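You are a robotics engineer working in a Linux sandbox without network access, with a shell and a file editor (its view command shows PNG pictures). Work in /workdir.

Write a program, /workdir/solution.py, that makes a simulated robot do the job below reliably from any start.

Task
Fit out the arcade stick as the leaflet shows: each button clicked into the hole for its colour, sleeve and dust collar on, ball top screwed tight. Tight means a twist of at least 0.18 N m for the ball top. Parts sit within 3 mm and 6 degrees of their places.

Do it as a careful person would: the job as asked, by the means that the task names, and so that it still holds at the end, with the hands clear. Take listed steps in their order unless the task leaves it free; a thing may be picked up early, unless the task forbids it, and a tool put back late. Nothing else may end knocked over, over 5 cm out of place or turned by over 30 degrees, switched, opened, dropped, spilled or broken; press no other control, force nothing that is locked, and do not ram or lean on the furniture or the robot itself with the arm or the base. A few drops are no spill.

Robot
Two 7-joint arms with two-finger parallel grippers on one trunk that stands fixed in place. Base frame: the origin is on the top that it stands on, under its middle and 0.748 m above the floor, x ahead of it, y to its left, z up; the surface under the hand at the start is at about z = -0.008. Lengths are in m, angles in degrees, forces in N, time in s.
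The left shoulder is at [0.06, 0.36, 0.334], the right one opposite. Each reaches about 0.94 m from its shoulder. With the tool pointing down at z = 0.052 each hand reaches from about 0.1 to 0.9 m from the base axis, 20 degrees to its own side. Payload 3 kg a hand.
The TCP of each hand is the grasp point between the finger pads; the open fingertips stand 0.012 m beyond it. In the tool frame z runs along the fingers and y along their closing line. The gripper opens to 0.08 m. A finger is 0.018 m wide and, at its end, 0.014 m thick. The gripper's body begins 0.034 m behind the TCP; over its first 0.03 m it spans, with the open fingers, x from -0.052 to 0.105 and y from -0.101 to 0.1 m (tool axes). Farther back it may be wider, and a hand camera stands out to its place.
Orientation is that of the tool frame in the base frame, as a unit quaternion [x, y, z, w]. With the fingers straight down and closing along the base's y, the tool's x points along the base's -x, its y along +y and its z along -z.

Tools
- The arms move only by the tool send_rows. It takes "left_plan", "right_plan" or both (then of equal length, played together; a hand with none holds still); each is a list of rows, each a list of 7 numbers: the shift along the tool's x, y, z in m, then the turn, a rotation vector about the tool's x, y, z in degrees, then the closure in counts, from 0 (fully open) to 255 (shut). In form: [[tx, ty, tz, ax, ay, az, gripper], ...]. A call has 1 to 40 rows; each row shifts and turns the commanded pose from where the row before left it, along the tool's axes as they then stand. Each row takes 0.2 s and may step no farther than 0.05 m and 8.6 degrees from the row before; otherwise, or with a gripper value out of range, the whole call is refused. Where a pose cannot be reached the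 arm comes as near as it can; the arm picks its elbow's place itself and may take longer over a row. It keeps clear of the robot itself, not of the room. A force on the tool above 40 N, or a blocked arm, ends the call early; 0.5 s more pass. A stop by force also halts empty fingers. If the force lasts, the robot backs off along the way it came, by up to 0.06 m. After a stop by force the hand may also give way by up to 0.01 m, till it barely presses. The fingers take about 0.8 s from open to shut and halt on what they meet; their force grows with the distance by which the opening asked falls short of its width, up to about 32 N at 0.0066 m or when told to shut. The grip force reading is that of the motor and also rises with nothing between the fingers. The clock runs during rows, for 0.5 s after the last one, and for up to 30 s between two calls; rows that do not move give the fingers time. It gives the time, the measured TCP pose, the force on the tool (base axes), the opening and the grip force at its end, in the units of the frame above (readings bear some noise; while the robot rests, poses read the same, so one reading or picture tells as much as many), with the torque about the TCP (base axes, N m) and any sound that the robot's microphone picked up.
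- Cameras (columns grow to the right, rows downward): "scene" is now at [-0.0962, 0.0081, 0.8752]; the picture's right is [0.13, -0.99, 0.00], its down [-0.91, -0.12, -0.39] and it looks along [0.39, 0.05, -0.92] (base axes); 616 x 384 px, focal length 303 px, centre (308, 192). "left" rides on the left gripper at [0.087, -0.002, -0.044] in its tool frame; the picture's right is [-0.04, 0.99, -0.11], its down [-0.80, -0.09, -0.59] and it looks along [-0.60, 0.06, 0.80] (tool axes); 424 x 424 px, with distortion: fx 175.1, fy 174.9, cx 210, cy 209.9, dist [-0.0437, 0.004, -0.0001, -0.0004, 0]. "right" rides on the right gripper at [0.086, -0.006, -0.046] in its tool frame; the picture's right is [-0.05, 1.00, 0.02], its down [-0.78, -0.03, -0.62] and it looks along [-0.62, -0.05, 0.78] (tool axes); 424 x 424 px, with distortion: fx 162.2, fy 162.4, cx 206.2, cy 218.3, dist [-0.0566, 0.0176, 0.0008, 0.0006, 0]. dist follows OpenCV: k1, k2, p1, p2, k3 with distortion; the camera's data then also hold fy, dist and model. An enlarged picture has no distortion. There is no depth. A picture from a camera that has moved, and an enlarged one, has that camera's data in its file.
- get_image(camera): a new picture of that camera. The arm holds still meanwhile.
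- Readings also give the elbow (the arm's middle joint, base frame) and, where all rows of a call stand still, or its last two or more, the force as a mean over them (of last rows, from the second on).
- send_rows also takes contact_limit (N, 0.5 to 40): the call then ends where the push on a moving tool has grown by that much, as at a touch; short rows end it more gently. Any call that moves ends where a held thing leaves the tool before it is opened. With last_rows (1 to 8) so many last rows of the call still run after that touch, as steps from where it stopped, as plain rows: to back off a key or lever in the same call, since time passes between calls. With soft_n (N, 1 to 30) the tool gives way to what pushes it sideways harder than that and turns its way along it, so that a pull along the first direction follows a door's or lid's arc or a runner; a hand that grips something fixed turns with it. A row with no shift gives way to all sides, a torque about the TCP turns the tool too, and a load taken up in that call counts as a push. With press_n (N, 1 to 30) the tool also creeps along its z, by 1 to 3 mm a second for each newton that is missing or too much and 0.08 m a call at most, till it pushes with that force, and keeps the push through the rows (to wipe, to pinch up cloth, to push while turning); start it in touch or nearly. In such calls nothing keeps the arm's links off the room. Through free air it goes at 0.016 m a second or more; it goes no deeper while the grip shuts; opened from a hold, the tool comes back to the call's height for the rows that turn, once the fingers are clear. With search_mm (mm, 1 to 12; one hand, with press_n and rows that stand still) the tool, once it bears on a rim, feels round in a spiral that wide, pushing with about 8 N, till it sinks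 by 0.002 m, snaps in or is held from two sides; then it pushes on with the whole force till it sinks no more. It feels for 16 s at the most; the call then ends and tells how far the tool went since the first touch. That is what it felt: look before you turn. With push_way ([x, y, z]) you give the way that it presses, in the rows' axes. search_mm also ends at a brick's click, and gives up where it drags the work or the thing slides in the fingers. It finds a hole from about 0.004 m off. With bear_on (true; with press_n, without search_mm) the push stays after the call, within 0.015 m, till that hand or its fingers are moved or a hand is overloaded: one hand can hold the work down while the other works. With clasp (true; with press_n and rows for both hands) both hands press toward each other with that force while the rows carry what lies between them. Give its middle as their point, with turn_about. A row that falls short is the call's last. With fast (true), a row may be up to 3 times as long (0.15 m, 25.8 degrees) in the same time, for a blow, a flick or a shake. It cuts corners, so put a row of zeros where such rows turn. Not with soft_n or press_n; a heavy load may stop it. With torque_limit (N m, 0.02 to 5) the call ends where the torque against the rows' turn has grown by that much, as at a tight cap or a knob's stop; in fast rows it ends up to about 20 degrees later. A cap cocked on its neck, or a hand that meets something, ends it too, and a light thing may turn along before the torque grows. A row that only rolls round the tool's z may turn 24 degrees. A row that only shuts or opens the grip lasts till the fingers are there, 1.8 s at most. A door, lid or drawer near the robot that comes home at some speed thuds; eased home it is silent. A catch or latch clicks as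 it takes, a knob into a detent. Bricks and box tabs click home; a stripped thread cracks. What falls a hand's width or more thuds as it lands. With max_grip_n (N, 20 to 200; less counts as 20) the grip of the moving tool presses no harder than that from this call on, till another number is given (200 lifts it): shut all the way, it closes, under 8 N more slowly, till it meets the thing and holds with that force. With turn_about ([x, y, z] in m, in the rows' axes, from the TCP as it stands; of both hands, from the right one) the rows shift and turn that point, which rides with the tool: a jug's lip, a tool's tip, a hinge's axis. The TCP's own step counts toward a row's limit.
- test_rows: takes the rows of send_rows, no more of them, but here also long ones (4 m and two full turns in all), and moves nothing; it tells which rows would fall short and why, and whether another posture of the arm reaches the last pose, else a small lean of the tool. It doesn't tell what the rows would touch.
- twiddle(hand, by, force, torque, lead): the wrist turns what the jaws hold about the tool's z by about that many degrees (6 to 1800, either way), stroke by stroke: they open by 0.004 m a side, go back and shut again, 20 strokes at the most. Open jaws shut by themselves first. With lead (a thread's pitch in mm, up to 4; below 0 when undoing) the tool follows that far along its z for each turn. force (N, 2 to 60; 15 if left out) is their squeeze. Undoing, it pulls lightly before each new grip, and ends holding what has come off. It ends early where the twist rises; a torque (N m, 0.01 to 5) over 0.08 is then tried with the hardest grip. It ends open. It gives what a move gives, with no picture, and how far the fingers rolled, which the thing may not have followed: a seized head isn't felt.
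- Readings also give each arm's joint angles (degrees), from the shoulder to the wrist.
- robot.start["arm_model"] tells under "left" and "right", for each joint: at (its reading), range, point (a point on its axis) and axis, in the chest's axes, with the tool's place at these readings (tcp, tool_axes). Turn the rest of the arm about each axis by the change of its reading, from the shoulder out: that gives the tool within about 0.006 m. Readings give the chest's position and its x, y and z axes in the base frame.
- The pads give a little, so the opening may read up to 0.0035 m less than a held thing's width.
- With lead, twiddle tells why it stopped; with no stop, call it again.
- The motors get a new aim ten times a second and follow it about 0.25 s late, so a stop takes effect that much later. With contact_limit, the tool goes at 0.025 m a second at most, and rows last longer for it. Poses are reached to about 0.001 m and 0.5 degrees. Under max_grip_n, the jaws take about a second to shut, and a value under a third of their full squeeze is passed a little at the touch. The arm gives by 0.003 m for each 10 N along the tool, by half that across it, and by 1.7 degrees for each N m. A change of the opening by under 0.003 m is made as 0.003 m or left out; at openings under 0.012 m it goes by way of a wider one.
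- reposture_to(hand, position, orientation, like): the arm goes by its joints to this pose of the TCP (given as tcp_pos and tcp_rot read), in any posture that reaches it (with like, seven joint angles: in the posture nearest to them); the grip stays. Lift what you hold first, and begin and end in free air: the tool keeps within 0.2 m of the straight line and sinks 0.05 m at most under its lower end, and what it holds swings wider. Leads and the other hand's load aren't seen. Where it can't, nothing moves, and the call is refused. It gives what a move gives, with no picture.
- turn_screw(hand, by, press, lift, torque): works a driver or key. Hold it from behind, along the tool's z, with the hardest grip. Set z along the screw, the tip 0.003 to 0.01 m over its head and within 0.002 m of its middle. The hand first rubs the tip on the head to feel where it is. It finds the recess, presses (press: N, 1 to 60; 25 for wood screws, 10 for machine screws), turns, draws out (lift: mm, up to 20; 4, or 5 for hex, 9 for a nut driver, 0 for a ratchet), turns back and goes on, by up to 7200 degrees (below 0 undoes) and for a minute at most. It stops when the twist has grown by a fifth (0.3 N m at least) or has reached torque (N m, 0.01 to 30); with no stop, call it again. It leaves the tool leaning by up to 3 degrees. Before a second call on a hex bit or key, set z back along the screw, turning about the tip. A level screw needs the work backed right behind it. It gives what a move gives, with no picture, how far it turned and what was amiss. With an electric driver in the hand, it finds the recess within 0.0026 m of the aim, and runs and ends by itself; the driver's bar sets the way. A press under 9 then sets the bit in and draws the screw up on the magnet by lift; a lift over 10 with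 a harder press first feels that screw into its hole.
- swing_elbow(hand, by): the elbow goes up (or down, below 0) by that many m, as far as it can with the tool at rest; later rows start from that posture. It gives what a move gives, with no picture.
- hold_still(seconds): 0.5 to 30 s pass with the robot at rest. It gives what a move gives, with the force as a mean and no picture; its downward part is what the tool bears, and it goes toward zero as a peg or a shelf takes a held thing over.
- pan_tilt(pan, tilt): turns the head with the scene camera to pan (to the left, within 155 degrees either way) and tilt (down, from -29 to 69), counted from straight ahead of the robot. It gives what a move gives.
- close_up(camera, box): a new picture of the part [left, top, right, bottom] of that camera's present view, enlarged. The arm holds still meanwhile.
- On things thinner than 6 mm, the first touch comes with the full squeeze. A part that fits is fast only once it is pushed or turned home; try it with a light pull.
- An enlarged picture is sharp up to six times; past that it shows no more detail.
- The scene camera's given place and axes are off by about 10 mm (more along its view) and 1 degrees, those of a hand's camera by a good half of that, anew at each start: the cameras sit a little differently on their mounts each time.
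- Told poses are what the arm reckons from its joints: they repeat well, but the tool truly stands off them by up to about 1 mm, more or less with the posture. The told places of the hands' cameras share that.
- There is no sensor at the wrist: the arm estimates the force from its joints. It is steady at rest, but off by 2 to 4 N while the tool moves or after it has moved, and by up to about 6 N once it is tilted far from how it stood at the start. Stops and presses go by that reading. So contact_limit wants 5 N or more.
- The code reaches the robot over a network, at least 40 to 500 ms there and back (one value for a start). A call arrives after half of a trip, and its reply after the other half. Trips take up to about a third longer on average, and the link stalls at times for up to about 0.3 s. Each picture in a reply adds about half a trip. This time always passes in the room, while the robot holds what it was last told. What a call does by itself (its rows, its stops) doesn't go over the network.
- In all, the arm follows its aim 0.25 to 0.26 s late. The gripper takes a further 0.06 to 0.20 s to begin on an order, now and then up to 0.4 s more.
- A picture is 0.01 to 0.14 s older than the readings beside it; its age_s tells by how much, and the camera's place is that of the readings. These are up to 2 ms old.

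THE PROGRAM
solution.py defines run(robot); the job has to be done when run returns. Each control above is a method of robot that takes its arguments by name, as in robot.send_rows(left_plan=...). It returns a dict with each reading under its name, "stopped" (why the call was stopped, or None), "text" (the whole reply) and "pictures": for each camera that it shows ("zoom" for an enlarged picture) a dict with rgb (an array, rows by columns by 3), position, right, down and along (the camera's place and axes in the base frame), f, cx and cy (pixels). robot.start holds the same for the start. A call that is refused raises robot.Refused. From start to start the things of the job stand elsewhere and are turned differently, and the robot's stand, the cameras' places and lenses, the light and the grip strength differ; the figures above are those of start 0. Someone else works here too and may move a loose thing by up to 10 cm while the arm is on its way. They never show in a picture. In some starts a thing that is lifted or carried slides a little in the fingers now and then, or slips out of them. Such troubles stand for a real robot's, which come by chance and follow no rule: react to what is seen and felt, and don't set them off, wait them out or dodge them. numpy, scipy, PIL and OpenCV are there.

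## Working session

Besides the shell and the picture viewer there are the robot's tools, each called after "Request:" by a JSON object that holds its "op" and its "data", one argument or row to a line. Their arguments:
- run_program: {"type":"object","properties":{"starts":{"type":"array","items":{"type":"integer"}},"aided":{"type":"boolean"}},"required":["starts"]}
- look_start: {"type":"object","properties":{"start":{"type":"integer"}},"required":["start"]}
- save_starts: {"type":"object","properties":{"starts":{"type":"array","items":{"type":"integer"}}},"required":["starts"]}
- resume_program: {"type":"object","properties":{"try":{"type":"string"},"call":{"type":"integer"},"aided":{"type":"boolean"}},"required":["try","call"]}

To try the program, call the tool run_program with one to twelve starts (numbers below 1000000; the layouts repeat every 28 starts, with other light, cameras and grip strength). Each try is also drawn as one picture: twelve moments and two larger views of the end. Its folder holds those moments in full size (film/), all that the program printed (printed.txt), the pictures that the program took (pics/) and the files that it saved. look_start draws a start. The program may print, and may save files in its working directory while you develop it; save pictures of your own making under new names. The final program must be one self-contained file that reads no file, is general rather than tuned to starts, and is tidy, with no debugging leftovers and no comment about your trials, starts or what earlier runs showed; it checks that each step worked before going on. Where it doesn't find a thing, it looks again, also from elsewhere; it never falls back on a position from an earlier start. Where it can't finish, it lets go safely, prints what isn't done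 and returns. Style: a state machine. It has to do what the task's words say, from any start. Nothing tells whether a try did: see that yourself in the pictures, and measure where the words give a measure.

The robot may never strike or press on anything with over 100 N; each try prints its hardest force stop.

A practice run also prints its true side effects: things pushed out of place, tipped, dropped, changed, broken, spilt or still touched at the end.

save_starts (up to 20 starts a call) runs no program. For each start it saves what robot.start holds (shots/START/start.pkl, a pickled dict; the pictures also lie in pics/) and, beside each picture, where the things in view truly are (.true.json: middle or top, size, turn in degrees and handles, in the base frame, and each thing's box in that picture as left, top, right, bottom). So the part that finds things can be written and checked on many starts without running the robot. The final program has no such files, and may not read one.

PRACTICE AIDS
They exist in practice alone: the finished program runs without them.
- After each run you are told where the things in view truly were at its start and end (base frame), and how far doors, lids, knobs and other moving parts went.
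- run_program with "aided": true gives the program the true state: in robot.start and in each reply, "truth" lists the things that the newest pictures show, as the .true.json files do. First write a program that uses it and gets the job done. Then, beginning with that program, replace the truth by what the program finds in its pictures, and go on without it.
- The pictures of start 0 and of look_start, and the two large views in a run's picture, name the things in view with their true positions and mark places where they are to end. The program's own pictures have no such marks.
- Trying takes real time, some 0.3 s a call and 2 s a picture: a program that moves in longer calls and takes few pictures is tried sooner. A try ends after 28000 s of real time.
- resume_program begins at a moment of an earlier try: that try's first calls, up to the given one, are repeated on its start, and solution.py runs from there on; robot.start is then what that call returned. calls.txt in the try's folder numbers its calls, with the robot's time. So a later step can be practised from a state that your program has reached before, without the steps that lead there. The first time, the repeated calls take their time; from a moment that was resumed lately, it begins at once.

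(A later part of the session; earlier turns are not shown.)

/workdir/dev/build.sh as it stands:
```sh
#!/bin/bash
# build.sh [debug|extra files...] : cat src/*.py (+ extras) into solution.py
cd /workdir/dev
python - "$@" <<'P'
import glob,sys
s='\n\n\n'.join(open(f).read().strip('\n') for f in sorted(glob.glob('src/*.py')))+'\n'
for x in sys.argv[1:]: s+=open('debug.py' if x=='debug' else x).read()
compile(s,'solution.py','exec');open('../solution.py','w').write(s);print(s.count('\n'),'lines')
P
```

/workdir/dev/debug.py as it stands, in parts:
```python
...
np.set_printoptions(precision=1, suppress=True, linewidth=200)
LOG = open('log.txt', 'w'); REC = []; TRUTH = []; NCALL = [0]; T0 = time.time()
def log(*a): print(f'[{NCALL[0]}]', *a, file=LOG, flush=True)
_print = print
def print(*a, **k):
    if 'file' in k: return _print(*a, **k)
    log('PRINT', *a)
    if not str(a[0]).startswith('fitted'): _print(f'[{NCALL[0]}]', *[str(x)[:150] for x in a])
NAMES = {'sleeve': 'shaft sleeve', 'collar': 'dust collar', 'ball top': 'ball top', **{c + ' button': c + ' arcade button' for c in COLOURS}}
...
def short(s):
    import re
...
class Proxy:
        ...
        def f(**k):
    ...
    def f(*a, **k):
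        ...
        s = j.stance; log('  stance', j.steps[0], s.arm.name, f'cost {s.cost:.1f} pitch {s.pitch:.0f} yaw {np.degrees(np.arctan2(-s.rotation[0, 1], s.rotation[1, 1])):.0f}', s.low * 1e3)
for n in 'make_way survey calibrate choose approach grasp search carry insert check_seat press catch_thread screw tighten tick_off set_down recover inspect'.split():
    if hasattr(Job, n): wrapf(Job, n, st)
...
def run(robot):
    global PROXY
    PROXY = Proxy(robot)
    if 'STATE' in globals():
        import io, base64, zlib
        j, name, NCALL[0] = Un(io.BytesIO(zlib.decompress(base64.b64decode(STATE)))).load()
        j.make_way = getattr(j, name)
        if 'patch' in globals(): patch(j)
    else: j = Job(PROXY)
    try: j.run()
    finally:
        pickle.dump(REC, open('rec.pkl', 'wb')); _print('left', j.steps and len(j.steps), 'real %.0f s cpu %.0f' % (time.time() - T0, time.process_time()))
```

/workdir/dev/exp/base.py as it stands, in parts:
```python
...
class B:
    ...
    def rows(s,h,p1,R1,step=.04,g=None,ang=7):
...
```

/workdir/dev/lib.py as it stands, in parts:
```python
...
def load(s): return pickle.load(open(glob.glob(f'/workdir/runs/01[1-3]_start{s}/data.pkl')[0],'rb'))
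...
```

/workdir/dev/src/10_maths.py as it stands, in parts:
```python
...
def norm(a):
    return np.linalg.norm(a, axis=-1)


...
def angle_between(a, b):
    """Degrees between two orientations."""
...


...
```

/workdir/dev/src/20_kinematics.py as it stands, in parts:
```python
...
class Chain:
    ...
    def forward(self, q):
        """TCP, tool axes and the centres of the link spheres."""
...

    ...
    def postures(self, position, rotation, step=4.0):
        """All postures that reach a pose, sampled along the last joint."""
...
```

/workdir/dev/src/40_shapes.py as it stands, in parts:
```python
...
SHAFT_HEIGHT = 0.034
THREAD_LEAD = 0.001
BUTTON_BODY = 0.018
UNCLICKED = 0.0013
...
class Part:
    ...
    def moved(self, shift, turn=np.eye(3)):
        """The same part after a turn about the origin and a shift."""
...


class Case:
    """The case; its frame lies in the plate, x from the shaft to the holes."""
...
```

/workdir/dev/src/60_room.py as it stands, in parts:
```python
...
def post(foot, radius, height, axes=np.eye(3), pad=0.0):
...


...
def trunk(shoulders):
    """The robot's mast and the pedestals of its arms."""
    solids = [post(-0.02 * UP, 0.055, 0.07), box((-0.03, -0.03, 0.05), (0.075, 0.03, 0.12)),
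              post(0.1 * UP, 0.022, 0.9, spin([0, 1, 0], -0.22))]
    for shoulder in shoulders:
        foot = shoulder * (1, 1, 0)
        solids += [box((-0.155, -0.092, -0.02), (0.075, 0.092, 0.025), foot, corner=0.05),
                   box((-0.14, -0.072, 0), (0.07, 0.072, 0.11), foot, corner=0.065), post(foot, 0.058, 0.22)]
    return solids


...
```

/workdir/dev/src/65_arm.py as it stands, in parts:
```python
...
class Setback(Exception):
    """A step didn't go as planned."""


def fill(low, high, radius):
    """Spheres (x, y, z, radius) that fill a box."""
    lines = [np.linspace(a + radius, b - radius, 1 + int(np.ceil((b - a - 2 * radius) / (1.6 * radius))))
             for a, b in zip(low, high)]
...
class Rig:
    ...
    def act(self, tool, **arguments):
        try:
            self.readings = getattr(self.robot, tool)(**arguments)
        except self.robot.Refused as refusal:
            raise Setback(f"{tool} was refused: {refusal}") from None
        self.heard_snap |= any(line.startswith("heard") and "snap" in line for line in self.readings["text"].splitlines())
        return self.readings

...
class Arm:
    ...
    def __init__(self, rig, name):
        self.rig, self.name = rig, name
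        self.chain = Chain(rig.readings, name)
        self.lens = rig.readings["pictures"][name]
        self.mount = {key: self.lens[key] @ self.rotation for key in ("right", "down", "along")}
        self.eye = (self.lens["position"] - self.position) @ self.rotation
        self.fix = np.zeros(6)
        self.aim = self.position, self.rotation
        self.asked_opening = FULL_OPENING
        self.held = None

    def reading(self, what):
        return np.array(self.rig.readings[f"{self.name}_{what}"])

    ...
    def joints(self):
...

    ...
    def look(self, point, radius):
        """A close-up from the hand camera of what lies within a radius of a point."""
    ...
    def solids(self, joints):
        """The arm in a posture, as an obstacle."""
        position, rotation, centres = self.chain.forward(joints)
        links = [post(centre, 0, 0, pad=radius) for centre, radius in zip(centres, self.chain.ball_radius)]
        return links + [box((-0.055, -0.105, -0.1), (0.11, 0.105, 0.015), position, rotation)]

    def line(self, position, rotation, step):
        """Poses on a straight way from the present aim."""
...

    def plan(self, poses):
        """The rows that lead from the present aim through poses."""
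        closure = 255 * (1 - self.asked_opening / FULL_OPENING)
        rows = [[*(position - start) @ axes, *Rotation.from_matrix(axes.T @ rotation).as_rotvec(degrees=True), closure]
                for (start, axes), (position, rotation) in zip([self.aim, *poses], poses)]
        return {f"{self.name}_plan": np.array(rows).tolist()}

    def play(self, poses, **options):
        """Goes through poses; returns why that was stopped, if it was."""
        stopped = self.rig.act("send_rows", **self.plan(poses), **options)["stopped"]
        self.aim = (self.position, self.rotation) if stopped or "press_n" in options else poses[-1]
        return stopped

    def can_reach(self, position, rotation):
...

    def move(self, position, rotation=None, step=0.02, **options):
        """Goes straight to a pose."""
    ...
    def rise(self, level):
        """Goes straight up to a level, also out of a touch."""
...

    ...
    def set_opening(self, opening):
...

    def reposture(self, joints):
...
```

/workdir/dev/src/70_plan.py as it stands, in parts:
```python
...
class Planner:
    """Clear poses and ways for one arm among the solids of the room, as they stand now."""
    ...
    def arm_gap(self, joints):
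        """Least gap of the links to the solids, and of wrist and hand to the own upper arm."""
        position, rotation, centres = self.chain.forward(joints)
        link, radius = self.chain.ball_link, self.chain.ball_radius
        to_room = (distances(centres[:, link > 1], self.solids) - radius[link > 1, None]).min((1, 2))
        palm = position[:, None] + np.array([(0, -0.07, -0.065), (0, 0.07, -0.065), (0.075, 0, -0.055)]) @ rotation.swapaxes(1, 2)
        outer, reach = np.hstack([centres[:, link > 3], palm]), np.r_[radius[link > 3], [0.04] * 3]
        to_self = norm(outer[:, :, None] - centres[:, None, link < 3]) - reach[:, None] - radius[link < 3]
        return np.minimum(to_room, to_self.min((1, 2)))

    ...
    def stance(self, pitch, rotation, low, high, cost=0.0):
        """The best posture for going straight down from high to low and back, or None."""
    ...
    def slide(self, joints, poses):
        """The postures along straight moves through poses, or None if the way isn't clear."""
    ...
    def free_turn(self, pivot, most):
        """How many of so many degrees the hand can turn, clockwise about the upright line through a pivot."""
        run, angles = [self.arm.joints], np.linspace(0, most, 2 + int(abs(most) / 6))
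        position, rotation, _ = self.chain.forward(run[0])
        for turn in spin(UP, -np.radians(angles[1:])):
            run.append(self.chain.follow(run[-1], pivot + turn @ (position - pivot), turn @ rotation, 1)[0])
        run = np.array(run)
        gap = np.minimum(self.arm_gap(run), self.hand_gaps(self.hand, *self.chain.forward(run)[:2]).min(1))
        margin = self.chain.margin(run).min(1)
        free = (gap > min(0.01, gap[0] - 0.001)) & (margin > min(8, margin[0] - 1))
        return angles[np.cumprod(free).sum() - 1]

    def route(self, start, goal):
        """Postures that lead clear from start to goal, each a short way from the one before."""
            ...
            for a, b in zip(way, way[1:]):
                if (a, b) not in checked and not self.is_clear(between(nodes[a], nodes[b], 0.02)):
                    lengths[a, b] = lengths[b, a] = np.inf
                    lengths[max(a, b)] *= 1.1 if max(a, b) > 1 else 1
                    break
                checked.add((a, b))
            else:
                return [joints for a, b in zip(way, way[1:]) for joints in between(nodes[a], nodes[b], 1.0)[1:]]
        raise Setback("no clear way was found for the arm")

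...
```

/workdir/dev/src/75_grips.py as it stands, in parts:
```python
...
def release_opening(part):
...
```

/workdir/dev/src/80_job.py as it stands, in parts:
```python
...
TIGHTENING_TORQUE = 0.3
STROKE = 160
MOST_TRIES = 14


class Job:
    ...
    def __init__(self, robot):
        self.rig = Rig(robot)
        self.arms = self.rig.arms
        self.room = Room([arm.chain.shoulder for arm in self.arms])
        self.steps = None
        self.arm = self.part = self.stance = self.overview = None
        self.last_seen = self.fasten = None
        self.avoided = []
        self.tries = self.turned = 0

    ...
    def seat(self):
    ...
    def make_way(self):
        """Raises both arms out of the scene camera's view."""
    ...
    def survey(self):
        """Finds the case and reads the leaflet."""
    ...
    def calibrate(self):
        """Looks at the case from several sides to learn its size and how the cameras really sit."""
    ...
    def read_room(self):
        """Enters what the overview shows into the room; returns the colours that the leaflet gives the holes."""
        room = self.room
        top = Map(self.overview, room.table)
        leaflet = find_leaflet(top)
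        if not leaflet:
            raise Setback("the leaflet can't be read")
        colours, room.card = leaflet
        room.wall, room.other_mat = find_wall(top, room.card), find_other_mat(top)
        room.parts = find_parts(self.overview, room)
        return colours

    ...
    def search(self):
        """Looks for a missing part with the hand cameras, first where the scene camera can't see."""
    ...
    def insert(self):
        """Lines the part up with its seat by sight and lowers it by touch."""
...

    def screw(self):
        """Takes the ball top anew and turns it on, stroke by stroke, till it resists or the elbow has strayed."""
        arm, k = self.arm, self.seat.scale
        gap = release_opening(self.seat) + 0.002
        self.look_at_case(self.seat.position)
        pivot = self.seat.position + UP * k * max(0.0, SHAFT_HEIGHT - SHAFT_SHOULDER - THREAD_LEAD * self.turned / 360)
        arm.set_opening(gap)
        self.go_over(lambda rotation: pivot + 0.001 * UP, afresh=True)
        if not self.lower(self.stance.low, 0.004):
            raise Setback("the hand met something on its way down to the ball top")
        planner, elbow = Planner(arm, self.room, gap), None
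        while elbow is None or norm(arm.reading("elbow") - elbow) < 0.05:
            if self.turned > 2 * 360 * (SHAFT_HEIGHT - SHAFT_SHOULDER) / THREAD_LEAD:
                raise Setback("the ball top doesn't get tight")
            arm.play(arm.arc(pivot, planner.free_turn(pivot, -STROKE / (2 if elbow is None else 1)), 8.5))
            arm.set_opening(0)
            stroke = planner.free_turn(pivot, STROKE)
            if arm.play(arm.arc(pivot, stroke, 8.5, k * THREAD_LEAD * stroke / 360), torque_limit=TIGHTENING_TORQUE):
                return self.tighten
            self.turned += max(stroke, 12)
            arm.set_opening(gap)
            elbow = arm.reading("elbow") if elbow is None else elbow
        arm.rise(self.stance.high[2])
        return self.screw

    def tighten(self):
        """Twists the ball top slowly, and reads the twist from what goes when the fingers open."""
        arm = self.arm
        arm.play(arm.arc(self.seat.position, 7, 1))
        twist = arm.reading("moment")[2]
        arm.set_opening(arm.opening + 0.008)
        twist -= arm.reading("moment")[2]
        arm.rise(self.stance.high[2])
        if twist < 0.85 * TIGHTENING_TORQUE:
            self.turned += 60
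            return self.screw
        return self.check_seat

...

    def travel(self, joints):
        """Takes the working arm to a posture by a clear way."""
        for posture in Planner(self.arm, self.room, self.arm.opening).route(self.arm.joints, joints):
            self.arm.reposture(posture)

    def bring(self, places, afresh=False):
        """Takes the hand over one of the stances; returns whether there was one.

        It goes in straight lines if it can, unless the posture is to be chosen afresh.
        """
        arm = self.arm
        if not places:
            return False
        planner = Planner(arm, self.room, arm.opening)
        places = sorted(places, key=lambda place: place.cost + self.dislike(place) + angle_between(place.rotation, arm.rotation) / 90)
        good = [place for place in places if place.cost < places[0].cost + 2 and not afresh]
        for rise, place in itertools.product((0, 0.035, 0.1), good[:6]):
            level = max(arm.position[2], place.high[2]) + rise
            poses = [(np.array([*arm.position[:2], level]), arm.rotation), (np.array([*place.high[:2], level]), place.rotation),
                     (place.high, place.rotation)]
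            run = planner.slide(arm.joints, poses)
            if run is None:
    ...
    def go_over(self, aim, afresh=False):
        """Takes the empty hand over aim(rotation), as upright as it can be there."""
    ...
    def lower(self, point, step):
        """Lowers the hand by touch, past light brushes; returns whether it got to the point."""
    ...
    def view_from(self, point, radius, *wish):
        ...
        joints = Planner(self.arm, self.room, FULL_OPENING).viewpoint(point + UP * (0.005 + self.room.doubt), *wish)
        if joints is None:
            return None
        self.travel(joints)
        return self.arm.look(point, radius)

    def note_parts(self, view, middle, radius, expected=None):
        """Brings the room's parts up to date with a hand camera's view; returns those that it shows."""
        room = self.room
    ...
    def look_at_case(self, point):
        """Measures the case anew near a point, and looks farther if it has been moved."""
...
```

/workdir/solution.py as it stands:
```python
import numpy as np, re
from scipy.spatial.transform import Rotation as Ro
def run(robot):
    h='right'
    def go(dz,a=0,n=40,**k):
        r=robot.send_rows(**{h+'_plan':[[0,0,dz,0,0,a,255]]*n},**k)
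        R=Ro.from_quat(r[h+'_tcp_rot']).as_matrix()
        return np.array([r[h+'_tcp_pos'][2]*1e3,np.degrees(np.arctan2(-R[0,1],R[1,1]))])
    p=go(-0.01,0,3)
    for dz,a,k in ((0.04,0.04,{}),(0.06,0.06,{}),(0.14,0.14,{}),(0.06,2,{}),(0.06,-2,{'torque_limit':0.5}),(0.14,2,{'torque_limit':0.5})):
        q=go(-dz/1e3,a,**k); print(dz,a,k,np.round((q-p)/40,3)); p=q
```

```bash
cd /workdir/dev; cat > ed.py <<'E'
import re
class F:
    def __init__(s,n):
        import glob; s.p=glob.glob(f'/workdir/dev/src/{n}*.py')[0] if n[0].isdigit() else n; s.s=open(s.p).read()
    def __enter__(s): return s
    def __exit__(s,t,*a):
        if t is None: open(s.p,'w').write(s.s)
    def sub(s,a,b):
        assert s.s.count(a)==1,(s.s.count(a),a); s.s=s.s.replace(a,b)
    def method(s,name,new):
        a=s.s.index(f"    def {name}(self"); m=re.search(r"\n(    (def |# ---|@)|\n(def|class) |\Z)",s.s[a+10:]); b=a+10+m.start()
        s.s=s.s[:a]+new.strip('\n')+"\n"+s.s[b:] if new else s.s[:a]+s.s[b+1:]
    def func(s,name,new):
        a=s.s.index(f"def {name}(") if s.s.startswith(f"def {name}(") else s.s.index(f"\ndef {name}(")+1; m=re.search(r"\n\n\n|\n*\Z",s.s[a:]); b=a+m.start()
        s.s=s.s[:a]+new.strip('\n')+s.s[b:] if new else s.s[:a]+s.s[b+3:]
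E
python3 - <<'E'
from ed import F
with F('65') as f:
    f.method('plan','''
    def plan(self, poses):
        """The rows that lead from the present aim through poses; the robot takes shifts to 0.1 mm."""
        (start, axes), rows = self.aim, []
        for position, rotation in poses:
            shift = np.round((position - start) @ axes, 4)
            turn = Rotation.from_matrix(axes.T @ rotation).as_rotvec(degrees=True)
            rows.append([*shift.tolist(), *turn.tolist(), float(255 * (1 - self.asked_opening / FULL_OPENING))])
            start, axes = start + axes @ shift, rotation
        return {f"{self.name}_plan": rows}
''')
    f.sub('''    """A step didn't go as planned."""
''','''    """A step didn't go as planned."""


class Refusal(Setback):
    """The robot wouldn't do a call, and nothing has moved."""
''')
    f.sub('raise Setback(f"{tool} was refused','raise Refusal(f"{tool} was refused')
    f.sub("""        links = [post(centre, 0, 0, pad=radius) for centre, radius in zip(centres, self.chain.ball_radius)]""",
          """        links = [post(centre, 0, 0, pad=radius + SELF_DISTANCE) for centre, radius in zip(centres, self.chain.ball_radius)]""")
    f.sub("position, rotation)]\n\n    def line","position, rotation, pad=SELF_DISTANCE)]\n\n    def line")
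    f.sub("        self.held = None\n","        self.held = None\n        self.refused = np.empty((0, 7))\n")
with F('60') as f:
    f.sub("the room\n\n\n","the room\n\nSELF_DISTANCE = 0.01\n\n\n")
    f.sub("corner=0.065), post(foot, 0.058, 0.22)]","corner=0.065),\n                   post(foot, 0.058, shoulder[2] + 0.03, pad=SELF_DISTANCE)]")
with F('70') as f:
    f.sub('''        """Least gap of the links to the solids, and of wrist and hand to the own upper arm."""''','''        """Least gap of the links to the solids, of wrist and hand to the own upper arm, and to refused postures."""''')
    f.sub("        return np.minimum(to_room, to_self.min((1, 2)))","""        to_refused = np.radians(np.abs(joints[:, None] - self.arm.refused)) @ LEVERS - 0.08
        return np.min([to_room, to_self.min((1, 2)), to_refused.min(1, initial=np.inf)], 0)""")
with F('80') as f:
    f.method('travel','''
    def travel(self, joints):
        """Takes the working arm to a posture by a clear way, and by another if the robot refuses that."""
        arm = self.arm
        planner = Planner(arm, self.room, arm.opening)
        for _ in range(4):
            for posture in planner.route(arm.joints, joints):
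                try:
                    arm.reposture(posture)
                except Refusal:
                    pose = arm.chain.forward(posture)[:2]
                    if planner.slide(arm.joints, [pose]) is None or not arm.can_reach(*pose):
                        arm.refused = np.vstack([arm.refused, posture])
                        break
                    arm.move(*pose)
            else:
                return
            if np.allclose(posture, joints):
                break
        raise Refusal("the robot finds no way there")
''')
    f.sub("""        if joints is None:
            return None
        self.travel(joints)
        return self.arm.look(point, radius)""","""        if joints is None:
            return None
        try:
            self.travel(joints)
        except Refusal:
            return None
        return self.arm.look(point, radius)""")
    f.method('screw','''
    def screw(self):
        """Sets the open fingers round the ball top, in a posture that leaves room to turn."""
        arm = self.arm
        self.look_at_case(self.seat.position)
        left = self.seat.scale * max(0.0, THREAD_LENGTH - THREAD_LEAD * self.turned / 360)
        arm.set_opening(release_opening(self.seat) + 0.002)
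        self.go_over(lambda rotation: self.seat.position + UP * (left + 0.001), afresh=True)
        if not self.lower(self.stance.low, 0.004):
            raise Setback("the hand met something on its way down to the ball top")
        self.elbow = None
        return self.stroke

    def stroke(self):
        """Turns the open hand back, grips, and turns the ball top on till the stroke ends or it resists."""
        arm, pivot, gap = self.arm, self.seat.position, self.arm.asked_opening
        if self.turned > 2 * 360 * THREAD_LENGTH / THREAD_LEAD:
            raise Setback("the ball top doesn't get tight")
        planner = Planner(arm, self.room, gap)
        arm.play(arm.arc(pivot, planner.free_turn(pivot, -STROKE / (2 if self.elbow is None else 1)), 8.5))
        arm.set_opening(0)
        if arm.opening < 0.6 * BALL.width:
            self.fasten = None
            raise Setback("the ball top isn't on the shaft")
        stroke, before = planner.free_turn(pivot, STROKE), arm.rotation
        resisted = arm.play(arm.arc(pivot, stroke, 8.5, THREAD_LEAD * stroke / 360), torque_limit=TIGHTENING_TORQUE + 0.05)
        self.turned += max(angle_between(before, arm.rotation), 20)
        if resisted:
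            return self.tighten
        arm.set_opening(gap)
        self.elbow = arm.reading("elbow") if self.elbow is None else self.elbow
        if norm(arm.reading("elbow") - self.elbow) < 0.06 and stroke > 20:
            return self.stroke
        self.avoided += [self.stance] * (stroke <= 20)
        arm.rise(self.stance.high[2])
        return self.screw
''')
    f.method('tighten','''
    def tighten(self):
        """Twists the ball top slowly, and reads that twist from what goes when the fingers open."""
        arm = self.arm
        arm.play(arm.arc(self.seat.position, 6, 1))
        twist = arm.reading("moment")[2]
        arm.set_opening(release_opening(self.seat) + 0.002)
        if twist - arm.reading("moment")[2] < TIGHTENING_TORQUE:
            return self.stroke
        arm.rise(self.stance.high[2])
        return self.check_seat
''')
    f.sub("self.last_seen = self.fasten = None","self.last_seen = self.fasten = self.elbow = None")
with F('70') as f:
    f.sub('raise Setback("no clear way','raise Refusal("no clear way')
with F('40') as f:
    f.sub("THREAD_LEAD = 0.001\n","THREAD_LENGTH = SHAFT_HEIGHT - SHAFT_SHOULDER\nTHREAD_LEAD = 0.001\n")
with F('75') as f:
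    f.sub("(SHAFT_HEIGHT - SHAFT_SHOULDER)","THREAD_LENGTH")
with F('debug.py') as f:
    f.sub("screw tighten","screw tighten")
    f.sub("    if not str(a[0]).startswith('fitted'): _print(f'[{NCALL[0]}]', *[str(x)[:150] for x in a])","    if not str(a[0]).startswith(('fitted', 'not done')) and len(SHOWN) < 7: SHOWN.append(1); _print(f'[{NCALL[0]}]', *[short(str(x))[:110] for x in a])")
    f.sub("REC = [];","REC = []; SHOWN = [];")
    f.sub("j.steps and len(j.steps)","j.steps and j.steps[0]")
E
sed -i 's/^MOST_TRIES = 14/MOST_TRIES = 14/' src/80_job.py; ./build.sh debug
```

```text
1930 lines
```

Request:
{"op": "run_program", "data": {
  "starts": [0,1,2,4,5,6],
  "aided": true
}}

```text
start 0: the program ran to its end; ended at 468 s after 241 calls; force stops 0; side effects: none; picture: runs/022_start0/film.png
truly, at the start (base frame, m): arcade stick case middle [0.261, 0.182, 0.036], turned -96.0 degrees; dust collar middle [0.323, -0.047, -0.002], turned -154.0 degrees; blue arcade button middle [0.196, -0.118, 0.006], turned -100.0 degrees; yellow arcade button middle [0.245, -0.143, 0.006], turned -38.0 degrees; red arcade button middle [0.336, 0.422, 0.006], turned -64.0 degrees; green arcade button middle [0.066, 0.173, 0.006], turned -55.0 degrees; red arcade button middle [0.528, -0.144, 0.006], turned -119.0 degrees; green arcade button middle [0.406, 0.325, 0.006], turned 104.0 degrees; blue arcade button middle [0.216, -0.052, 0.006], turned -68.0 degrees; yellow arcade button middle [0.401, 0.072, 0.006], turned 177.0 degrees; ball top middle [0.43, -0.033, 0.009], turned 144.0 degrees; arcade stick leaflet middle [0.563, 0.325, 0.124], turned -87.0 degrees; dust filter middle [0.403, -0.217, -0.004], turned -90.0 degrees; dust filter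 middle [0.311, -0.216, -0.004], turned -77.0 degrees; white fan middle [0.429, -0.304, -0.001], turned -81.0 degrees; speed knob middle [0.466, -0.363, 0.001], turned 59.0 degrees
truly, at the end (base frame, m): arcade stick case middle [0.261, 0.182, 0.036], turned -96.0 degrees; dust collar middle [0.323, -0.047, -0.002], turned -154.0 degrees; blue arcade button middle [0.196, -0.118, 0.006], turned -100.0 degrees; yellow arcade button middle [0.245, -0.143, 0.006], turned -38.0 degrees; red arcade button middle [0.336, 0.422, 0.006], turned -64.0 degrees; green arcade button middle [0.066, 0.173, 0.006], turned -55.0 degrees; red arcade button middle [0.528, -0.144, 0.006], turned -119.0 degrees; green arcade button middle [0.406, 0.325, 0.006], turned 104.0 degrees; blue arcade button middle [0.216, -0.052, 0.006], turned -68.0 degrees; yellow arcade button middle [0.401, 0.072, 0.006], turned 177.0 degrees; ball top middle [0.43, -0.033, 0.009], turned 144.0 degrees
[16] calibrate: the views of the case don't agree
[32] calibrate: the views of the case don't agree
[48] calibrate: the views of the case don't agree
[64] calibrate: the views of the case don't agree
[80] calibrate: the views of the case don't agree
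[96] calibrate: the views of the case don't agree
[112] calibrate: the views of the case don't agree
left None real 928 s cpu 303

start 1: the program ran to its end; ended at 484 s after 241 calls; force stops 0; side effects: none; picture: runs/022_start1/film.png
truly, at the start (base frame, m): arcade stick case middle [0.329, 0.148, 0.04], turned 105.0 degrees; dust collar middle [0.518, -0.045, 0.005], turned 42.0 degrees; red arcade button middle [0.53, -0.149, 0.013], turned 164.0 degrees; yellow arcade button middle [0.219, -0.232, 0.013], turned 80.0 degrees; green arcade button middle [0.263, 0.384, 0.013], turned -141.0 degrees; blue arcade button middle [0.141, 0.038, 0.013], turned 165.0 degrees; green arcade button middle [0.36, -0.127, 0.013], turned -108.0 degrees; blue arcade button middle [0.16, 0.213, 0.013], turned 125.0 degrees; red arcade button middle [0.432, -0.081, 0.013], turned -17.0 degrees; yellow arcade button middle [0.068, -0.156, 0.013], turned -2.0 degrees; ball top middle [0.365, 0.367, 0.015], turned -26.0 degrees; arcade stick leaflet middle [0.598, 0.236, 0.128], turned -87.0 degrees; second window handle middle [0.8, -0.043, 0.537], turned to 0.0 degrees (shut 0.0, open 90.0); dust filter middle [0.433, -0.263, 0.004], turned -107.0 degrees; white fan middle [0.46, -0.358, 0.007], turned -75.0 degrees; speed knob middle [0.519, -0.45, 0.009], turned 73.0 degrees
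truly, at the end (base frame, m): arcade stick case middle [0.329, 0.148, 0.04], turned 105.0 degrees; shaft sleeve middle [0.167, 0.131, 0.012], turned 120.0 degrees; dust collar middle [0.518, -0.045, 0.005], turned 42.0 degrees; red arcade button middle [0.53, -0.149, 0.013], turned 164.0 degrees; yellow arcade button middle [0.219, -0.232, 0.013], turned 80.0 degrees; green arcade button middle [0.263, 0.384, 0.013], turned -141.0 degrees; blue arcade button middle [0.141, 0.038, 0.013], turned 165.0 degrees; green arcade button middle [0.36, -0.127, 0.013], turned -108.0 degrees; blue arcade button middle [0.16, 0.213, 0.013], turned 125.0 degrees; red arcade button middle [0.432, -0.081, 0.013], turned -17.0 degrees; yellow arcade button middle [0.068, -0.156, 0.013], turned -2.0 degrees; ball top middle [0.365, 0.367, 0.015], turned -26.0 degrees; second window handle middle [0.8, -0.043, 0.537], turned to 0.0 degrees (shut 0.0, open 90.0)
truly, parts that move: second window handle turns from 0 (shut) to 90 (open) degrees: 0 at the start, 0 to 0 on the way, 0 at the end; second window sash turns from 0 (shut) to 80 (open) degrees: 0 at the start, 0 to 0 on the way, 0 at the end
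[16] calibrate: the views of the case don't agree
[32] calibrate: the views of the case don't agree
[48] calibrate: the views of the case don't agree
[64] calibrate: the views of the case don't agree
[80] calibrate: the views of the case don't agree
[96] calibrate: the views of the case don't agree
[112] calibrate: the views of the case don't agree
left None real 906 s cpu 281

start 2: the program ran to its end; ended at 397 s after 241 calls; force stops 0; side effects: none; picture: runs/022_start2/film.png
truly, at the start (base frame, m): arcade stick case middle [0.26, 0.082, 0.035], turned 177.0 degrees; dust collar middle [0.386, -0.13, -0.001], turned 33.0 degrees; red arcade button middle [0.503, -0.131, 0.007], turned -146.0 degrees; blue arcade button middle [0.133, -0.162, 0.007], turned -117.0 degrees; green arcade button middle [0.078, -0.209, 0.007], turned -130.0 degrees; yellow arcade button middle [0.235, 0.264, 0.007], turned -14.0 degrees; green arcade button middle [0.325, -0.064, 0.007], turned -40.0 degrees; yellow arcade button middle [0.154, 0.223, 0.007], turned 166.0 degrees; red arcade button middle [0.334, -0.172, 0.007], turned -94.0 degrees; blue arcade button middle [0.32, -0.218, 0.007], turned -144.0 degrees; ball top middle [0.432, 0.319, 0.01], turned 98.0 degrees; arcade stick leaflet middle [0.576, 0.177, 0.118], turned -93.0 degrees; dust filter middle [0.364, -0.348, -0.003], turned -98.0 degrees; white fan middle [0.386, -0.445, 0.001], turned -50.0 degrees; dust filter middle [0.275, -0.337, -0.003], turned -126.0 degrees; speed knob middle [0.424, -0.508, 0.002], turned 83.0 degrees
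truly, at the end (base frame, m): arcade stick case middle [0.26, 0.082, 0.035], turned 177.0 degrees; dust collar middle [0.386, -0.13, -0.001], turned 33.0 degrees; red arcade button middle [0.503, -0.131, 0.007], turned -146.0 degrees; blue arcade button middle [0.133, -0.162, 0.007], turned -117.0 degrees; green arcade button middle [0.078, -0.209, 0.007], turned -130.0 degrees; yellow arcade button middle [0.235, 0.264, 0.007], turned -14.0 degrees; green arcade button middle [0.325, -0.064, 0.007], turned -40.0 degrees; yellow arcade button middle [0.154, 0.223, 0.007], turned 166.0 degrees; red arcade button middle [0.334, -0.172, 0.007], turned -94.0 degrees; blue arcade button middle [0.32, -0.218, 0.007], turned -144.0 degrees; ball top middle [0.432, 0.319, 0.01], turned 98.0 degrees; second window handle middle [0.745, -0.163, 0.53], turned to 0.0 degrees (shut 0.0, open 90.0); second window sash middle [0.818, -0.267, 0.743], turned to 0.0 degrees (shut 0.0, open 80.0)
truly, parts that move: second window sash turns from 0 (shut) to 80 (open) degrees: 0 at the start, 0 to 0 on the way, 0 at the end; second window handle turns from 0 (shut) to 90 (open) degrees: 0 at the start, 0 to 0 on the way, 0 at the end
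[16] calibrate: the views of the case don't agree
[32] calibrate: the views of the case don't agree
[48] calibrate: the views of the case don't agree
[64] calibrate: the views of the case don't agree
[80] calibrate: the views of the case don't agree
[96] calibrate: the views of the case don't agree
[112] calibrate: the views of the case don't agree
left None real 913 s cpu 305

start 4: the program ran to its end; ended at 448 s after 241 calls; force stops 0; side effects: none; picture: runs/022_start4/film.png
truly, at the start (base frame, m): arcade stick case middle [0.324, 0.223, 0.035], turned -94.0 degrees; dust collar middle [0.489, 0.26, -0.004], turned -114.0 degrees; red arcade button middle [0.261, 0.003, 0.005], turned 1.0 degrees; blue arcade button middle [0.344, 0.465, 0.005], turned -126.0 degrees; green arcade button middle [0.16, -0.023, 0.005], turned 21.0 degrees; yellow arcade button middle [0.409, 0.44, 0.005], turned -25.0 degrees; green arcade button middle [0.486, 0.04, 0.005], turned -55.0 degrees; yellow arcade button middle [0.082, 0.079, 0.005], turned -79.0 degrees; red arcade button middle [0.476, 0.185, 0.005], turned 180.0 degrees; blue arcade button middle [0.171, 0.262, 0.005], turned -21.0 degrees; ball top middle [0.451, 0.112, 0.008], turned -20.0 degrees; dust filter middle [0.403, -0.12, -0.005], turned -56.0 degrees; dust filter middle [0.316, -0.112, -0.005], turned -75.0 degrees; white fan middle [0.449, -0.197, -0.003], turned -36.0 degrees; arcade stick leaflet middle [0.641, 0.372, 0.114], turned -92.0 degrees; dust filter middle [0.231, -0.106, -0.005], turned -71.0 degrees
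truly, at the end (base frame, m): arcade stick case middle [0.324, 0.223, 0.035], turned -94.0 degrees; dust collar middle [0.489, 0.26, -0.004], turned -114.0 degrees; red arcade button middle [0.261, 0.003, 0.005], turned 1.0 degrees; blue arcade button middle [0.344, 0.465, 0.005], turned -126.0 degrees; green arcade button middle [0.16, -0.023, 0.005], turned 21.0 degrees; yellow arcade button middle [0.409, 0.44, 0.005], turned -25.0 degrees; green arcade button middle [0.486, 0.04, 0.005], turned -55.0 degrees; yellow arcade button middle [0.082, 0.079, 0.005], turned -79.0 degrees; red arcade button middle [0.476, 0.185, 0.005], turned 180.0 degrees; blue arcade button middle [0.171, 0.262, 0.005], turned -21.0 degrees; ball top middle [0.451, 0.112, 0.008], turned -20.0 degrees; second window handle middle [0.802, 0.063, 0.527], turned to 0.0 degrees (shut 0.0, open 90.0)
truly, parts that move: second window handle turns from 0 (shut) to 90 (open) degrees: 0 at the start, 0 to 0 on the way, 0 at the end
[16] calibrate: the views of the case don't agree
[32] calibrate: the views of the case don't agree
[48] calibrate: the views of the case don't agree
[64] calibrate: the views of the case don't agree
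[80] calibrate: the views of the case don't agree
[96] calibrate: the views of the case don't agree
[112] calibrate: the views of the case don't agree
left None real 915 s cpu 303

start 5: the program ran to its end; ended at 474 s after 241 calls; force stops 0; side effects: none; picture: runs/022_start5/film.png
truly, at the start (base frame, m): arcade stick case middle [0.229, -0.016, 0.035], turned -106.0 degrees; shaft sleeve middle [0.379, 0.02, 0.008], turned -27.0 degrees; dust collar middle [0.37, -0.248, 0.001], turned 151.0 degrees; red arcade button middle [0.422, 0.154, 0.008], turned 155.0 degrees; blue arcade button middle [0.4, 0.068, 0.008], turned 123.0 degrees; green arcade button middle [0.213, -0.212, 0.008], turned -89.0 degrees; yellow arcade button middle [0.415, -0.037, 0.008], turned -176.0 degrees; green arcade button middle [0.438, -0.154, 0.008], turned -32.0 degrees; yellow arcade button middle [0.531, -0.153, 0.008], turned -93.0 degrees; red arcade button middle [0.128, -0.162, 0.008], turned -138.0 degrees; blue arcade button middle [0.317, 0.255, 0.008], turned -166.0 degrees; ball top middle [0.351, 0.182, 0.011], turned 1.0 degrees; arcade stick leaflet middle [0.603, 0.154, 0.127], turned -104.0 degrees; dust filter middle [0.35, -0.366, 0.0], turned -100.0 degrees; white fan middle [0.39, -0.452, 0.003], turned -141.0 degrees
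truly, at the end (base frame, m): arcade stick case middle [0.229, -0.016, 0.035], turned -106.0 degrees; shaft sleeve middle [0.379, 0.02, 0.008], turned -27.0 degrees; dust collar middle [0.37, -0.248, 0.001], turned 151.0 degrees; red arcade button middle [0.422, 0.154, 0.008], turned 155.0 degrees; blue arcade button middle [0.4, 0.068, 0.008], turned 123.0 degrees; green arcade button middle [0.213, -0.212, 0.008], turned -89.0 degrees; yellow arcade button middle [0.415, -0.037, 0.008], turned -176.0 degrees; green arcade button middle [0.438, -0.154, 0.008], turned -32.0 degrees; yellow arcade button middle [0.531, -0.153, 0.008], turned -93.0 degrees; red arcade button middle [0.128, -0.162, 0.008], turned -138.0 degrees; blue arcade button middle [0.317, 0.255, 0.008], turned -166.0 degrees; ball top middle [0.351, 0.182, 0.011], turned 1.0 degrees; second window handle middle [0.764, -0.242, 0.532], turned to 0.0 degrees (shut 0.0, open 90.0); second window sash middle [0.824, -0.354, 0.745], turned to 0.0 degrees (shut 0.0, open 80.0)
truly, parts that move: second window sash turns from 0 (shut) to 80 (open) degrees: 0 at the start, 0 to 0 on the way, 0 at the end; second window handle turns from 0 (shut) to 90 (open) degrees: 0 at the start, 0 to 0 on the way, 0 at the end
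[16] calibrate: the views of the case don't agree
[32] calibrate: the views of the case don't agree
[48] calibrate: the views of the case don't agree
[64] calibrate: the views of the case don't agree
[80] calibrate: the views of the case don't agree
[96] calibrate: the views of the case don't agree
[112] calibrate: the views of the case don't agree
left None real 930 s cpu 305

start 6: the program ran to its end; ended at 416 s after 241 calls; force stops 0; side effects: none; picture: runs/022_start6/film.png
truly, at the start (base frame, m): arcade stick case middle [0.327, 0.036, 0.037], turned -102.0 degrees; dust collar middle [0.574, -0.076, 0.003], turned 129.0 degrees; red arcade button middle [0.234, -0.204, 0.01], turned -12.0 degrees; yellow arcade button middle [0.493, 0.045, 0.01], turned -59.0 degrees; green arcade button middle [0.179, 0.022, 0.01], turned 6.0 degrees; blue arcade button middle [0.292, 0.222, 0.01], turned -165.0 degrees; green arcade button middle [0.44, -0.222, 0.01], turned -175.0 degrees; blue arcade button middle [0.481, -0.009, 0.01], turned 38.0 degrees; red arcade button middle [0.288, -0.17, 0.01], turned 105.0 degrees; yellow arcade button middle [0.218, 0.272, 0.01], turned -92.0 degrees; ball top middle [0.45, 0.371, 0.013], turned -22.0 degrees; arcade stick leaflet middle [0.599, 0.269, 0.124], turned -95.0 degrees; dust filter middle [0.415, -0.308, 0.001], turned -78.0 degrees; white fan middle [0.402, -0.384, 0.005], turned -95.0 degrees; thumb nut middle [0.443, -0.439, 0.003], turned 51.0 degrees; dust filter middle [0.321, -0.292, 0.001], turned -111.0 degrees
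truly, at the end (base frame, m): arcade stick case middle [0.327, 0.036, 0.037], turned -102.0 degrees; shaft sleeve middle [0.185, 0.24, 0.01], turned -9.0 degrees; dust collar middle [0.574, -0.076, 0.003], turned 129.0 degrees; red arcade button middle [0.234, -0.204, 0.01], turned -12.0 degrees; yellow arcade button middle [0.493, 0.045, 0.01], turned -59.0 degrees; green arcade button middle [0.179, 0.022, 0.01], turned 6.0 degrees; blue arcade button middle [0.292, 0.222, 0.01], turned -165.0 degrees; green arcade button middle [0.44, -0.222, 0.01], turned -175.0 degrees; blue arcade button middle [0.481, -0.009, 0.01], turned 38.0 degrees; red arcade button middle [0.288, -0.17, 0.01], turned 105.0 degrees; yellow arcade button middle [0.218, 0.272, 0.01], turned -92.0 degrees; ball top middle [0.45, 0.371, 0.013], turned -22.0 degrees; second window handle middle [0.804, -0.133, 0.534], turned to 0.0 degrees (shut 0.0, open 90.0)
truly, parts that move: second window handle turns from 0 (shut) to 90 (open) degrees: 0 at the start, 0 to 0 on the way, 0 at the end
[16] calibrate: the views of the case don't agree
[32] calibrate: the views of the case don't agree
[48] calibrate: the views of the case don't agree
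[64] calibrate: the views of the case don't agree
[80] calibrate: the views of the case don't agree
[96] calibrate: the views of the case don't agree
[112] calibrate: the views of the case don't agree
left None real 922 s cpu 313
```

```bash
cd /workdir/dev; cat lib.py; ls ../shots | tr '\n' ' '; ls ../shots/0 ../shots/0/pics; python3 -c "
import json;print(json.dumps(json.load(open('../shots/0/pics/000_scene.true.json')))[:900])"
```

```text
import glob,os
for f in sorted(glob.glob('/workdir/dev/src/*.py')):
    exec(compile(open(f).read(),f,'exec'))
np.set_printoptions(precision=4,suppress=True,linewidth=200)
import pickle,sys,time
def load(s): return pickle.load(open(glob.glob(f'/workdir/runs/01[1-3]_start{s}/data.pkl')[0],'rb'))
def draw(view,body,hiders=(),mag=1,crop=None,im=None):
    if im is None: im=cv2.resize((255*(view.picture['rgb']/255.)**.6).astype(np.uint8),None,fx=mag,fy=mag,interpolation=cv2.INTER_CUBIC)
    for P,N,look in outline(view,body,hiders)[0]:
        for u in view.project(P): cv2.circle(im,tuple(np.round(((u+.5)*mag-.5)*16).astype(int).tolist()),12,(0,255,255),-1,cv2.LINE_AA,4)
    if crop:
        u=(view.project(body.position)+.5)*mag; im=cv2.getRectSubPix(im,(crop,crop),tuple(map(float,u)))
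    return im
def mont(ims,n,f='/workdir/dev/t.png'):
    ims=list(ims);ims+=[ims[0]*0]*(-len(ims)%n)
    cv2.imwrite(f,np.vstack([np.hstack(ims[i:i+n]) for i in range(0,len(ims),n)])[:,:,::-1])
import json
def pic(path):
    j=json.load(open(path+'.json'));j={k:(np.array(v) if isinstance(v,list) else v) for k,v in j.items()};j['rgb']=cv2.imread(path+'.png')[:,:,::-1].copy();return j
def mkroom(v):
    r=Room([np.array([.06,.36,.334]),np.array([.06,-.36,.334])]);r.case=find_case(Map(v,.045),{});top=Map(v,r.table)
    r.colours,r.card=find_leaflet(top);r.wall=find_wall(top,r.card);r.other_mat=find_other_mat(top);r.doubt=0;return r,top
STARTS=[*range(12),12,14,19,21,22,23]
0 1 10 11 12 13 14 15 16 17 18 19 2 20 21 22 23 24 25 26 27 3 4 5 6 7 8 9 ../shots/0:
pics
start.pkl

../shots/0/pics:
000_left.json
000_left.png
000_left.true.json
000_right.json
000_right.png
000_right.true.json
000_scene.json
000_scene.png
000_scene.true.json
{"time_s": 0.0, "things": [{"name": "arcade stick case", "centre": [0.261, 0.182, 0.036], "size": [0.303, 0.184, 0.088], "yaw": -96.0, "tilt": 0, "foot_top_z": [-0.008, 0.08], "box": [209, 152, 319, 228]}, {"name": "dust collar", "centre": [0.323, -0.047, -0.002], "size": [0.04, 0.038, 0.012], "yaw": -154.0, "tilt": 0, "foot_top_z": [-0.008, 0.004], "box": [334, 177, 347, 188]}, {"name": "blue arcade button", "centre": [0.196, -0.118, 0.006], "size": [0.035, 0.035, 0.029], "yaw": -100.0, "tilt": 0, "foot_top_z": [-0.008, 0.021], "box": [356, 215, 368, 227]}, {"name": "yellow arcade button", "centre": [0.245, -0.143, 0.006], "size": [0.035, 0.035, 0.029], "yaw": -38.0, "tilt": 0, "foot_top_z": [-0.008, 0.021], "box": [365, 201, 376, 213]}, {"name": "red arcade button", "centre": [0.336, 0.422, 0.006], "size": [0.035, 0.035, 0.029], "yaw": -64.0, "tilt":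 0, "foot_top_z": [-0.008, 0.021], "
```

```bash
cd /workdir/dev; python3 - <<'E'
from ed import F
with F('80') as f:
    f.sub("        self.avoided += [self.stance] * (stroke <= 20)\n","        if stroke <= 20:\n            self.avoided.append(self.stance)\n")
with F('sim.py') as f:
    f.sub("def one(s):","import lib; lib.print=print\ndef one(s):")
E
export OMP_NUM_THREADS=1 OPENBLAS_NUM_THREADS=1; timeout 578 python3 sim.py 2>&1 | tail -50
```

```text
8 ok [7, 7] calls 324 (0.0021, 'insert') {'set_down': 0, 'screw': 1, 'stroke': 17, 'recover': 0} 26s
9 ok [7, 7] calls 313 (0.0018, 'insert') {'set_down': 0, 'screw': 1, 'stroke': 17, 'recover': 0} 28s
12 ok [7, 7] calls 325 (0.0023, 'insert') {'set_down': 0, 'screw': 1, 'stroke': 17, 'recover': 0} 22s
11 ok [7, 7] calls 327 (0.002, 'insert') {'set_down': 0, 'screw': 1, 'stroke': 17, 'recover': 0} 25s
      joint limit tighten -5.2998629978237375
      joint limit finish -5.2998629978237375
14 ok [7, 7] calls 339 (0.0021, 'insert') {'set_down': 0, 'screw': 1, 'stroke': 18, 'recover': 0} 25s
19 ok [7, 7] calls 333 (0.0019, 'insert') {'set_down': 0, 'screw': 1, 'stroke': 18, 'recover': 0} 26s
21 ok [7, 7] calls 316 (0.0018, 'insert') {'set_down': 0, 'screw': 1, 'stroke': 17, 'recover': 0} 25s
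22 ok [7, 7] calls 335 (0.0018, 'grasp') {'set_down': 0, 'screw': 1, 'stroke': 17, 'recover': 0} 27s
      joint limit tighten -28.61456404822988
      joint limit finish -28.61456404822988
23 ok [7, 7] calls 384 (0.0021, 'insert') {'set_down': 0, 'screw': 1, 'stroke': 28, 'recover': 0} 58s
multiprocessing.pool.RemoteTraceback: 
"""
Traceback (most recent call last):
  File "/workdir/dev/sim.py", line 90, in one
    t=time.time(); r=Fake(s); j=Sim(r); r.job=j; j.w=world(s); j.s=s; j.count={}; j.run()
                                                                                  ~~~~~^^
  File "/workdir/dev/sim.py", line 81, in run
    Job.run(j)
    ~~~~~~~^^^
  File "/workdir/dev/src/80_job.py", line 31, in run
    state = state()
  File "/workdir/dev/sim.py", line 76, in f
    j.now=n; j.count[n]=j.count.get(n,0)+1; r=g()
                                              ~^^
  File "/workdir/dev/src/80_job.py", line 165, in search
    chance = np.where(room.in_sight(self.overview.origin, cells, screens), 0.03, 1.0)
                                    ^^^^^^^^^^^^^^^^^^^^
AttributeError: 'NoneType' object has no attribute 'origin'
"""

The above exception was the direct cause of the following exception:

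Traceback (most recent call last):
  File "/workdir/dev/sim.py", line 95, in <module>
    Pool(2).map(one,S,1)
    ~~~~~~~~~~~^^^^^^^^^
AttributeError: 'NoneType' object has no attribute 'origin'
```

```bash
cd /workdir/dev; python3 - <<'E'
from ed import F
with F('80') as f:
    f.sub("stroke, before = planner.free_turn(pivot, STROKE), arm.rotation","stroke, before = max(0, planner.free_turn(pivot, STROKE + LAST_TWIST) - LAST_TWIST), arm.rotation")
    f.sub("self.seat.position, 6, 1)","self.seat.position, LAST_TWIST, 1)")
    f.sub("STROKE = 160\n","STROKE = 160\nLAST_TWIST = 6\n")
with F('70') as f:
    f.sub("margin[0] - 1))\n","margin[0] - 1))\n        free[1:] &= np.abs(np.diff(run, axis=0)).max(1) < 12\n")
with F('sim.py') as f:
    f.sub("    def inspect(j)","    def search(j): _print('   SEARCH',j.s,j.steps[0],[(p.position.round(3),round(p.tilt)) for p in j.room.parts if p.kind==j.steps[0].kind]); return j.finish\n    def inspect(j)")
E
export OMP_NUM_THREADS=1 OPENBLAS_NUM_THREADS=1; timeout 578 python3 sim.py 0 1 2 3 4 5 6 7 10 2>&1 | tail -50
```

```text
1 ok [7, 7] calls 337 (0.0018, 'insert') {'set_down': 0, 'screw': 1, 'stroke': 17, 'recover': 0} 27s
0 ok [7, 7] calls 326 (0.0021, 'insert') {'set_down': 0, 'screw': 1, 'stroke': 17, 'recover': 0} 31s
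   calibrate: no clear way was found for the arm
      joint limit make_way -0.33089225359483976
   finish: no clear way was found for the arm
   not done: nothing was fitted
2 ok [7] calls 225 (-0.0136, 'calibrate') {'set_down': 0, 'screw': 0, 'stroke': 0, 'recover': 14} 21s
3 ok [7, 7] calls 339 (0.0016, 'grasp') {'set_down': 0, 'screw': 1, 'stroke': 17, 'recover': 0} 24s
4 ok [7, 7] calls 333 (0.0022, 'insert') {'set_down': 0, 'screw': 1, 'stroke': 17, 'recover': 0} 29s
   insert: the yellow button didn't find its seat
5 ok [7, 7] calls 393 (0.0017, 'insert') {'set_down': 0, 'screw': 1, 'stroke': 17, 'recover': 8} 32s
6 ok [7, 7] calls 330 (0.0018, 'insert') {'set_down': 0, 'screw': 2, 'stroke': 17, 'recover': 0} 22s
7 ok [7, 7] calls 325 (0.0023, 'insert') {'set_down': 0, 'screw': 1, 'stroke': 18, 'recover': 0} 23s
   SEARCH 10 Step(kind='yellow button', hole=6) [(array([0.134, 0.029, 0.003]), 0)]
   not done: yellow button in hole 7
   not done: red button in hole 6
   not done: green button in hole 5
   not done: sleeve
10 LEFT 6 [7, 7] calls 156 (0.0023, 'grasp') {'set_down': 0, 'screw': 0, 'stroke': 0, 'recover': 1} 12s
```

```bash
cd /workdir/dev; export OMP_NUM_THREADS=1 OPENBLAS_NUM_THREADS=1; V=1 python3 sim.py 5 2>&1 | head -22; cat > /tmp/a.py <<'E'
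import sys; sys.path.insert(0,'/workdir/dev')
from sim import *
import sim
sim.SAID=[]
w=world(10); c=Case(*w['case']); sim._print(c.position,c.scale,np.degrees(np.arctan2(c.axes[1,0],c.axes[0,0])), (np.array([.134,.029,0])-c.position)@c.axes, c.scale*CASE_HALF)
r=Fake(2); j=Sim(r); r.job=j; j.w=world(2); j.s=2; j.count={}; j.now=''
j.make_way(); j.survey()
o=Planner.route
def route(s,a,b):
    sim._print(a.round(),b.round(),s.gap(np.array([a,b]))); return o(s,a,b)
Planner.route=route
try: j.calibrate()
except Setback as e: sim._print(e)
E
python3 /tmp/a.py
```

```text
   choose yellow button -> approach left c2.9 p0 [0.431 0.144 0.021] tilt 0
   carry yellow button -> insert left c1.5 p0 [ 0.218 -0.126  0.062] tilt 0
   choose green button -> approach left c2.3 p0 [ 0.436 -0.162  0.021] tilt 0
   carry green button -> insert left c2.3 p-0 [ 0.238 -0.096  0.062] tilt 0
   choose blue button -> approach left c2.9 p0 [0.406 0.059 0.021] tilt 0
   carry blue button -> insert left c1.8 p-0 [ 0.25  -0.06   0.062] tilt 0
   choose red button -> approach left c4.7 p0 [ 0.128 -0.16   0.021] tilt 0
   carry red button -> insert left c2.2 p0 [ 0.25  -0.023  0.062] tilt 0
   choose blue button -> approach left c6.2 p0 [0.331 0.248 0.021] tilt 0
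   carry blue button -> insert left c2.3 p-0 [ 0.182 -0.109  0.062] tilt 0
   choose red button -> approach right c11.1 p-10 [0.22  0.34  0.021] tilt 0
   carry red button -> insert right c10.0 p-10 [ 0.203 -0.079  0.064] tilt 0
   choose yellow button -> approach right c9.0 p15 [ 0.528 -0.164  0.021] tilt 0
   carry yellow button -> insert right c7.2 p15 [ 0.214 -0.044  0.064] tilt 0
   insert: the yellow button didn't find its seat
   carry yellow button -> insert right c7.1 p15 [ 0.214 -0.044  0.064] tilt 0
   carry yellow button -> insert right c7.1 p15 [ 0.214 -0.044  0.064] tilt 0
   carry yellow button -> insert right c7.1 p15 [ 0.214 -0.044  0.064] tilt 0
   carry yellow button -> insert right c7.1 p15 [ 0.214 -0.044  0.064] tilt 0
   carry yellow button -> insert right c7.1 p15 [ 0.214 -0.044  0.064] tilt 0
   carry yellow button -> insert right c7.1 p15 [ 0.214 -0.044  0.064] tilt 0
   carry yellow button -> insert right c7.1 p15 [ 0.214 -0.044  0.064] tilt 0
[0.2768 0.0876 0.0438] 1.109016435003263 -89.81459855170503 [ 0.0586 -0.1433 -0.0419] [0.1608 0.0976]
[ 13. -27.  -1. 114.  -0.  93.  12.] [  4. -75.  61. 160.  58.  85.  37.] [-0.0436  0.0126]
[  4. -75.  61. 160.  58.  85.  37.] [  4. -31.  75. 154.  18.  59. -47.] [0.0126 0.0153]
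[  4. -31.  75. 154.  18.  59. -47.] [   2.  -56.   61.  161.   52.   66. -155.] [0.0153 0.0224]
[   2.  -56.   61.  161.   52.   66. -155.] [ -16.  -69.   54.  158.   61.   99. -143.] [0.0224 0.0534]
[ -16.  -69.   54.  158.   61.   99. -143.] [-12. -52.  75. 157.  63.  76.   7.] [0.0534 0.0448]
[-12. -52.  75. 157.  63.  76.   7.] [-27. -59.  55. 162.  63.  94.  31.] [0.0448 0.0631]
[-27. -59.  55. 162.  63.  94.  31.] [   9.  -21.   61.  154.   20.   54. -203.] [0.0631 0.0144]
[   9.  -21.   61.  154.   20.   54. -203.] [ 13. -27.  -1. 114.  -0.  93.  12.] [ 0.0144 -0.0436]
no clear way was found for the arm
```

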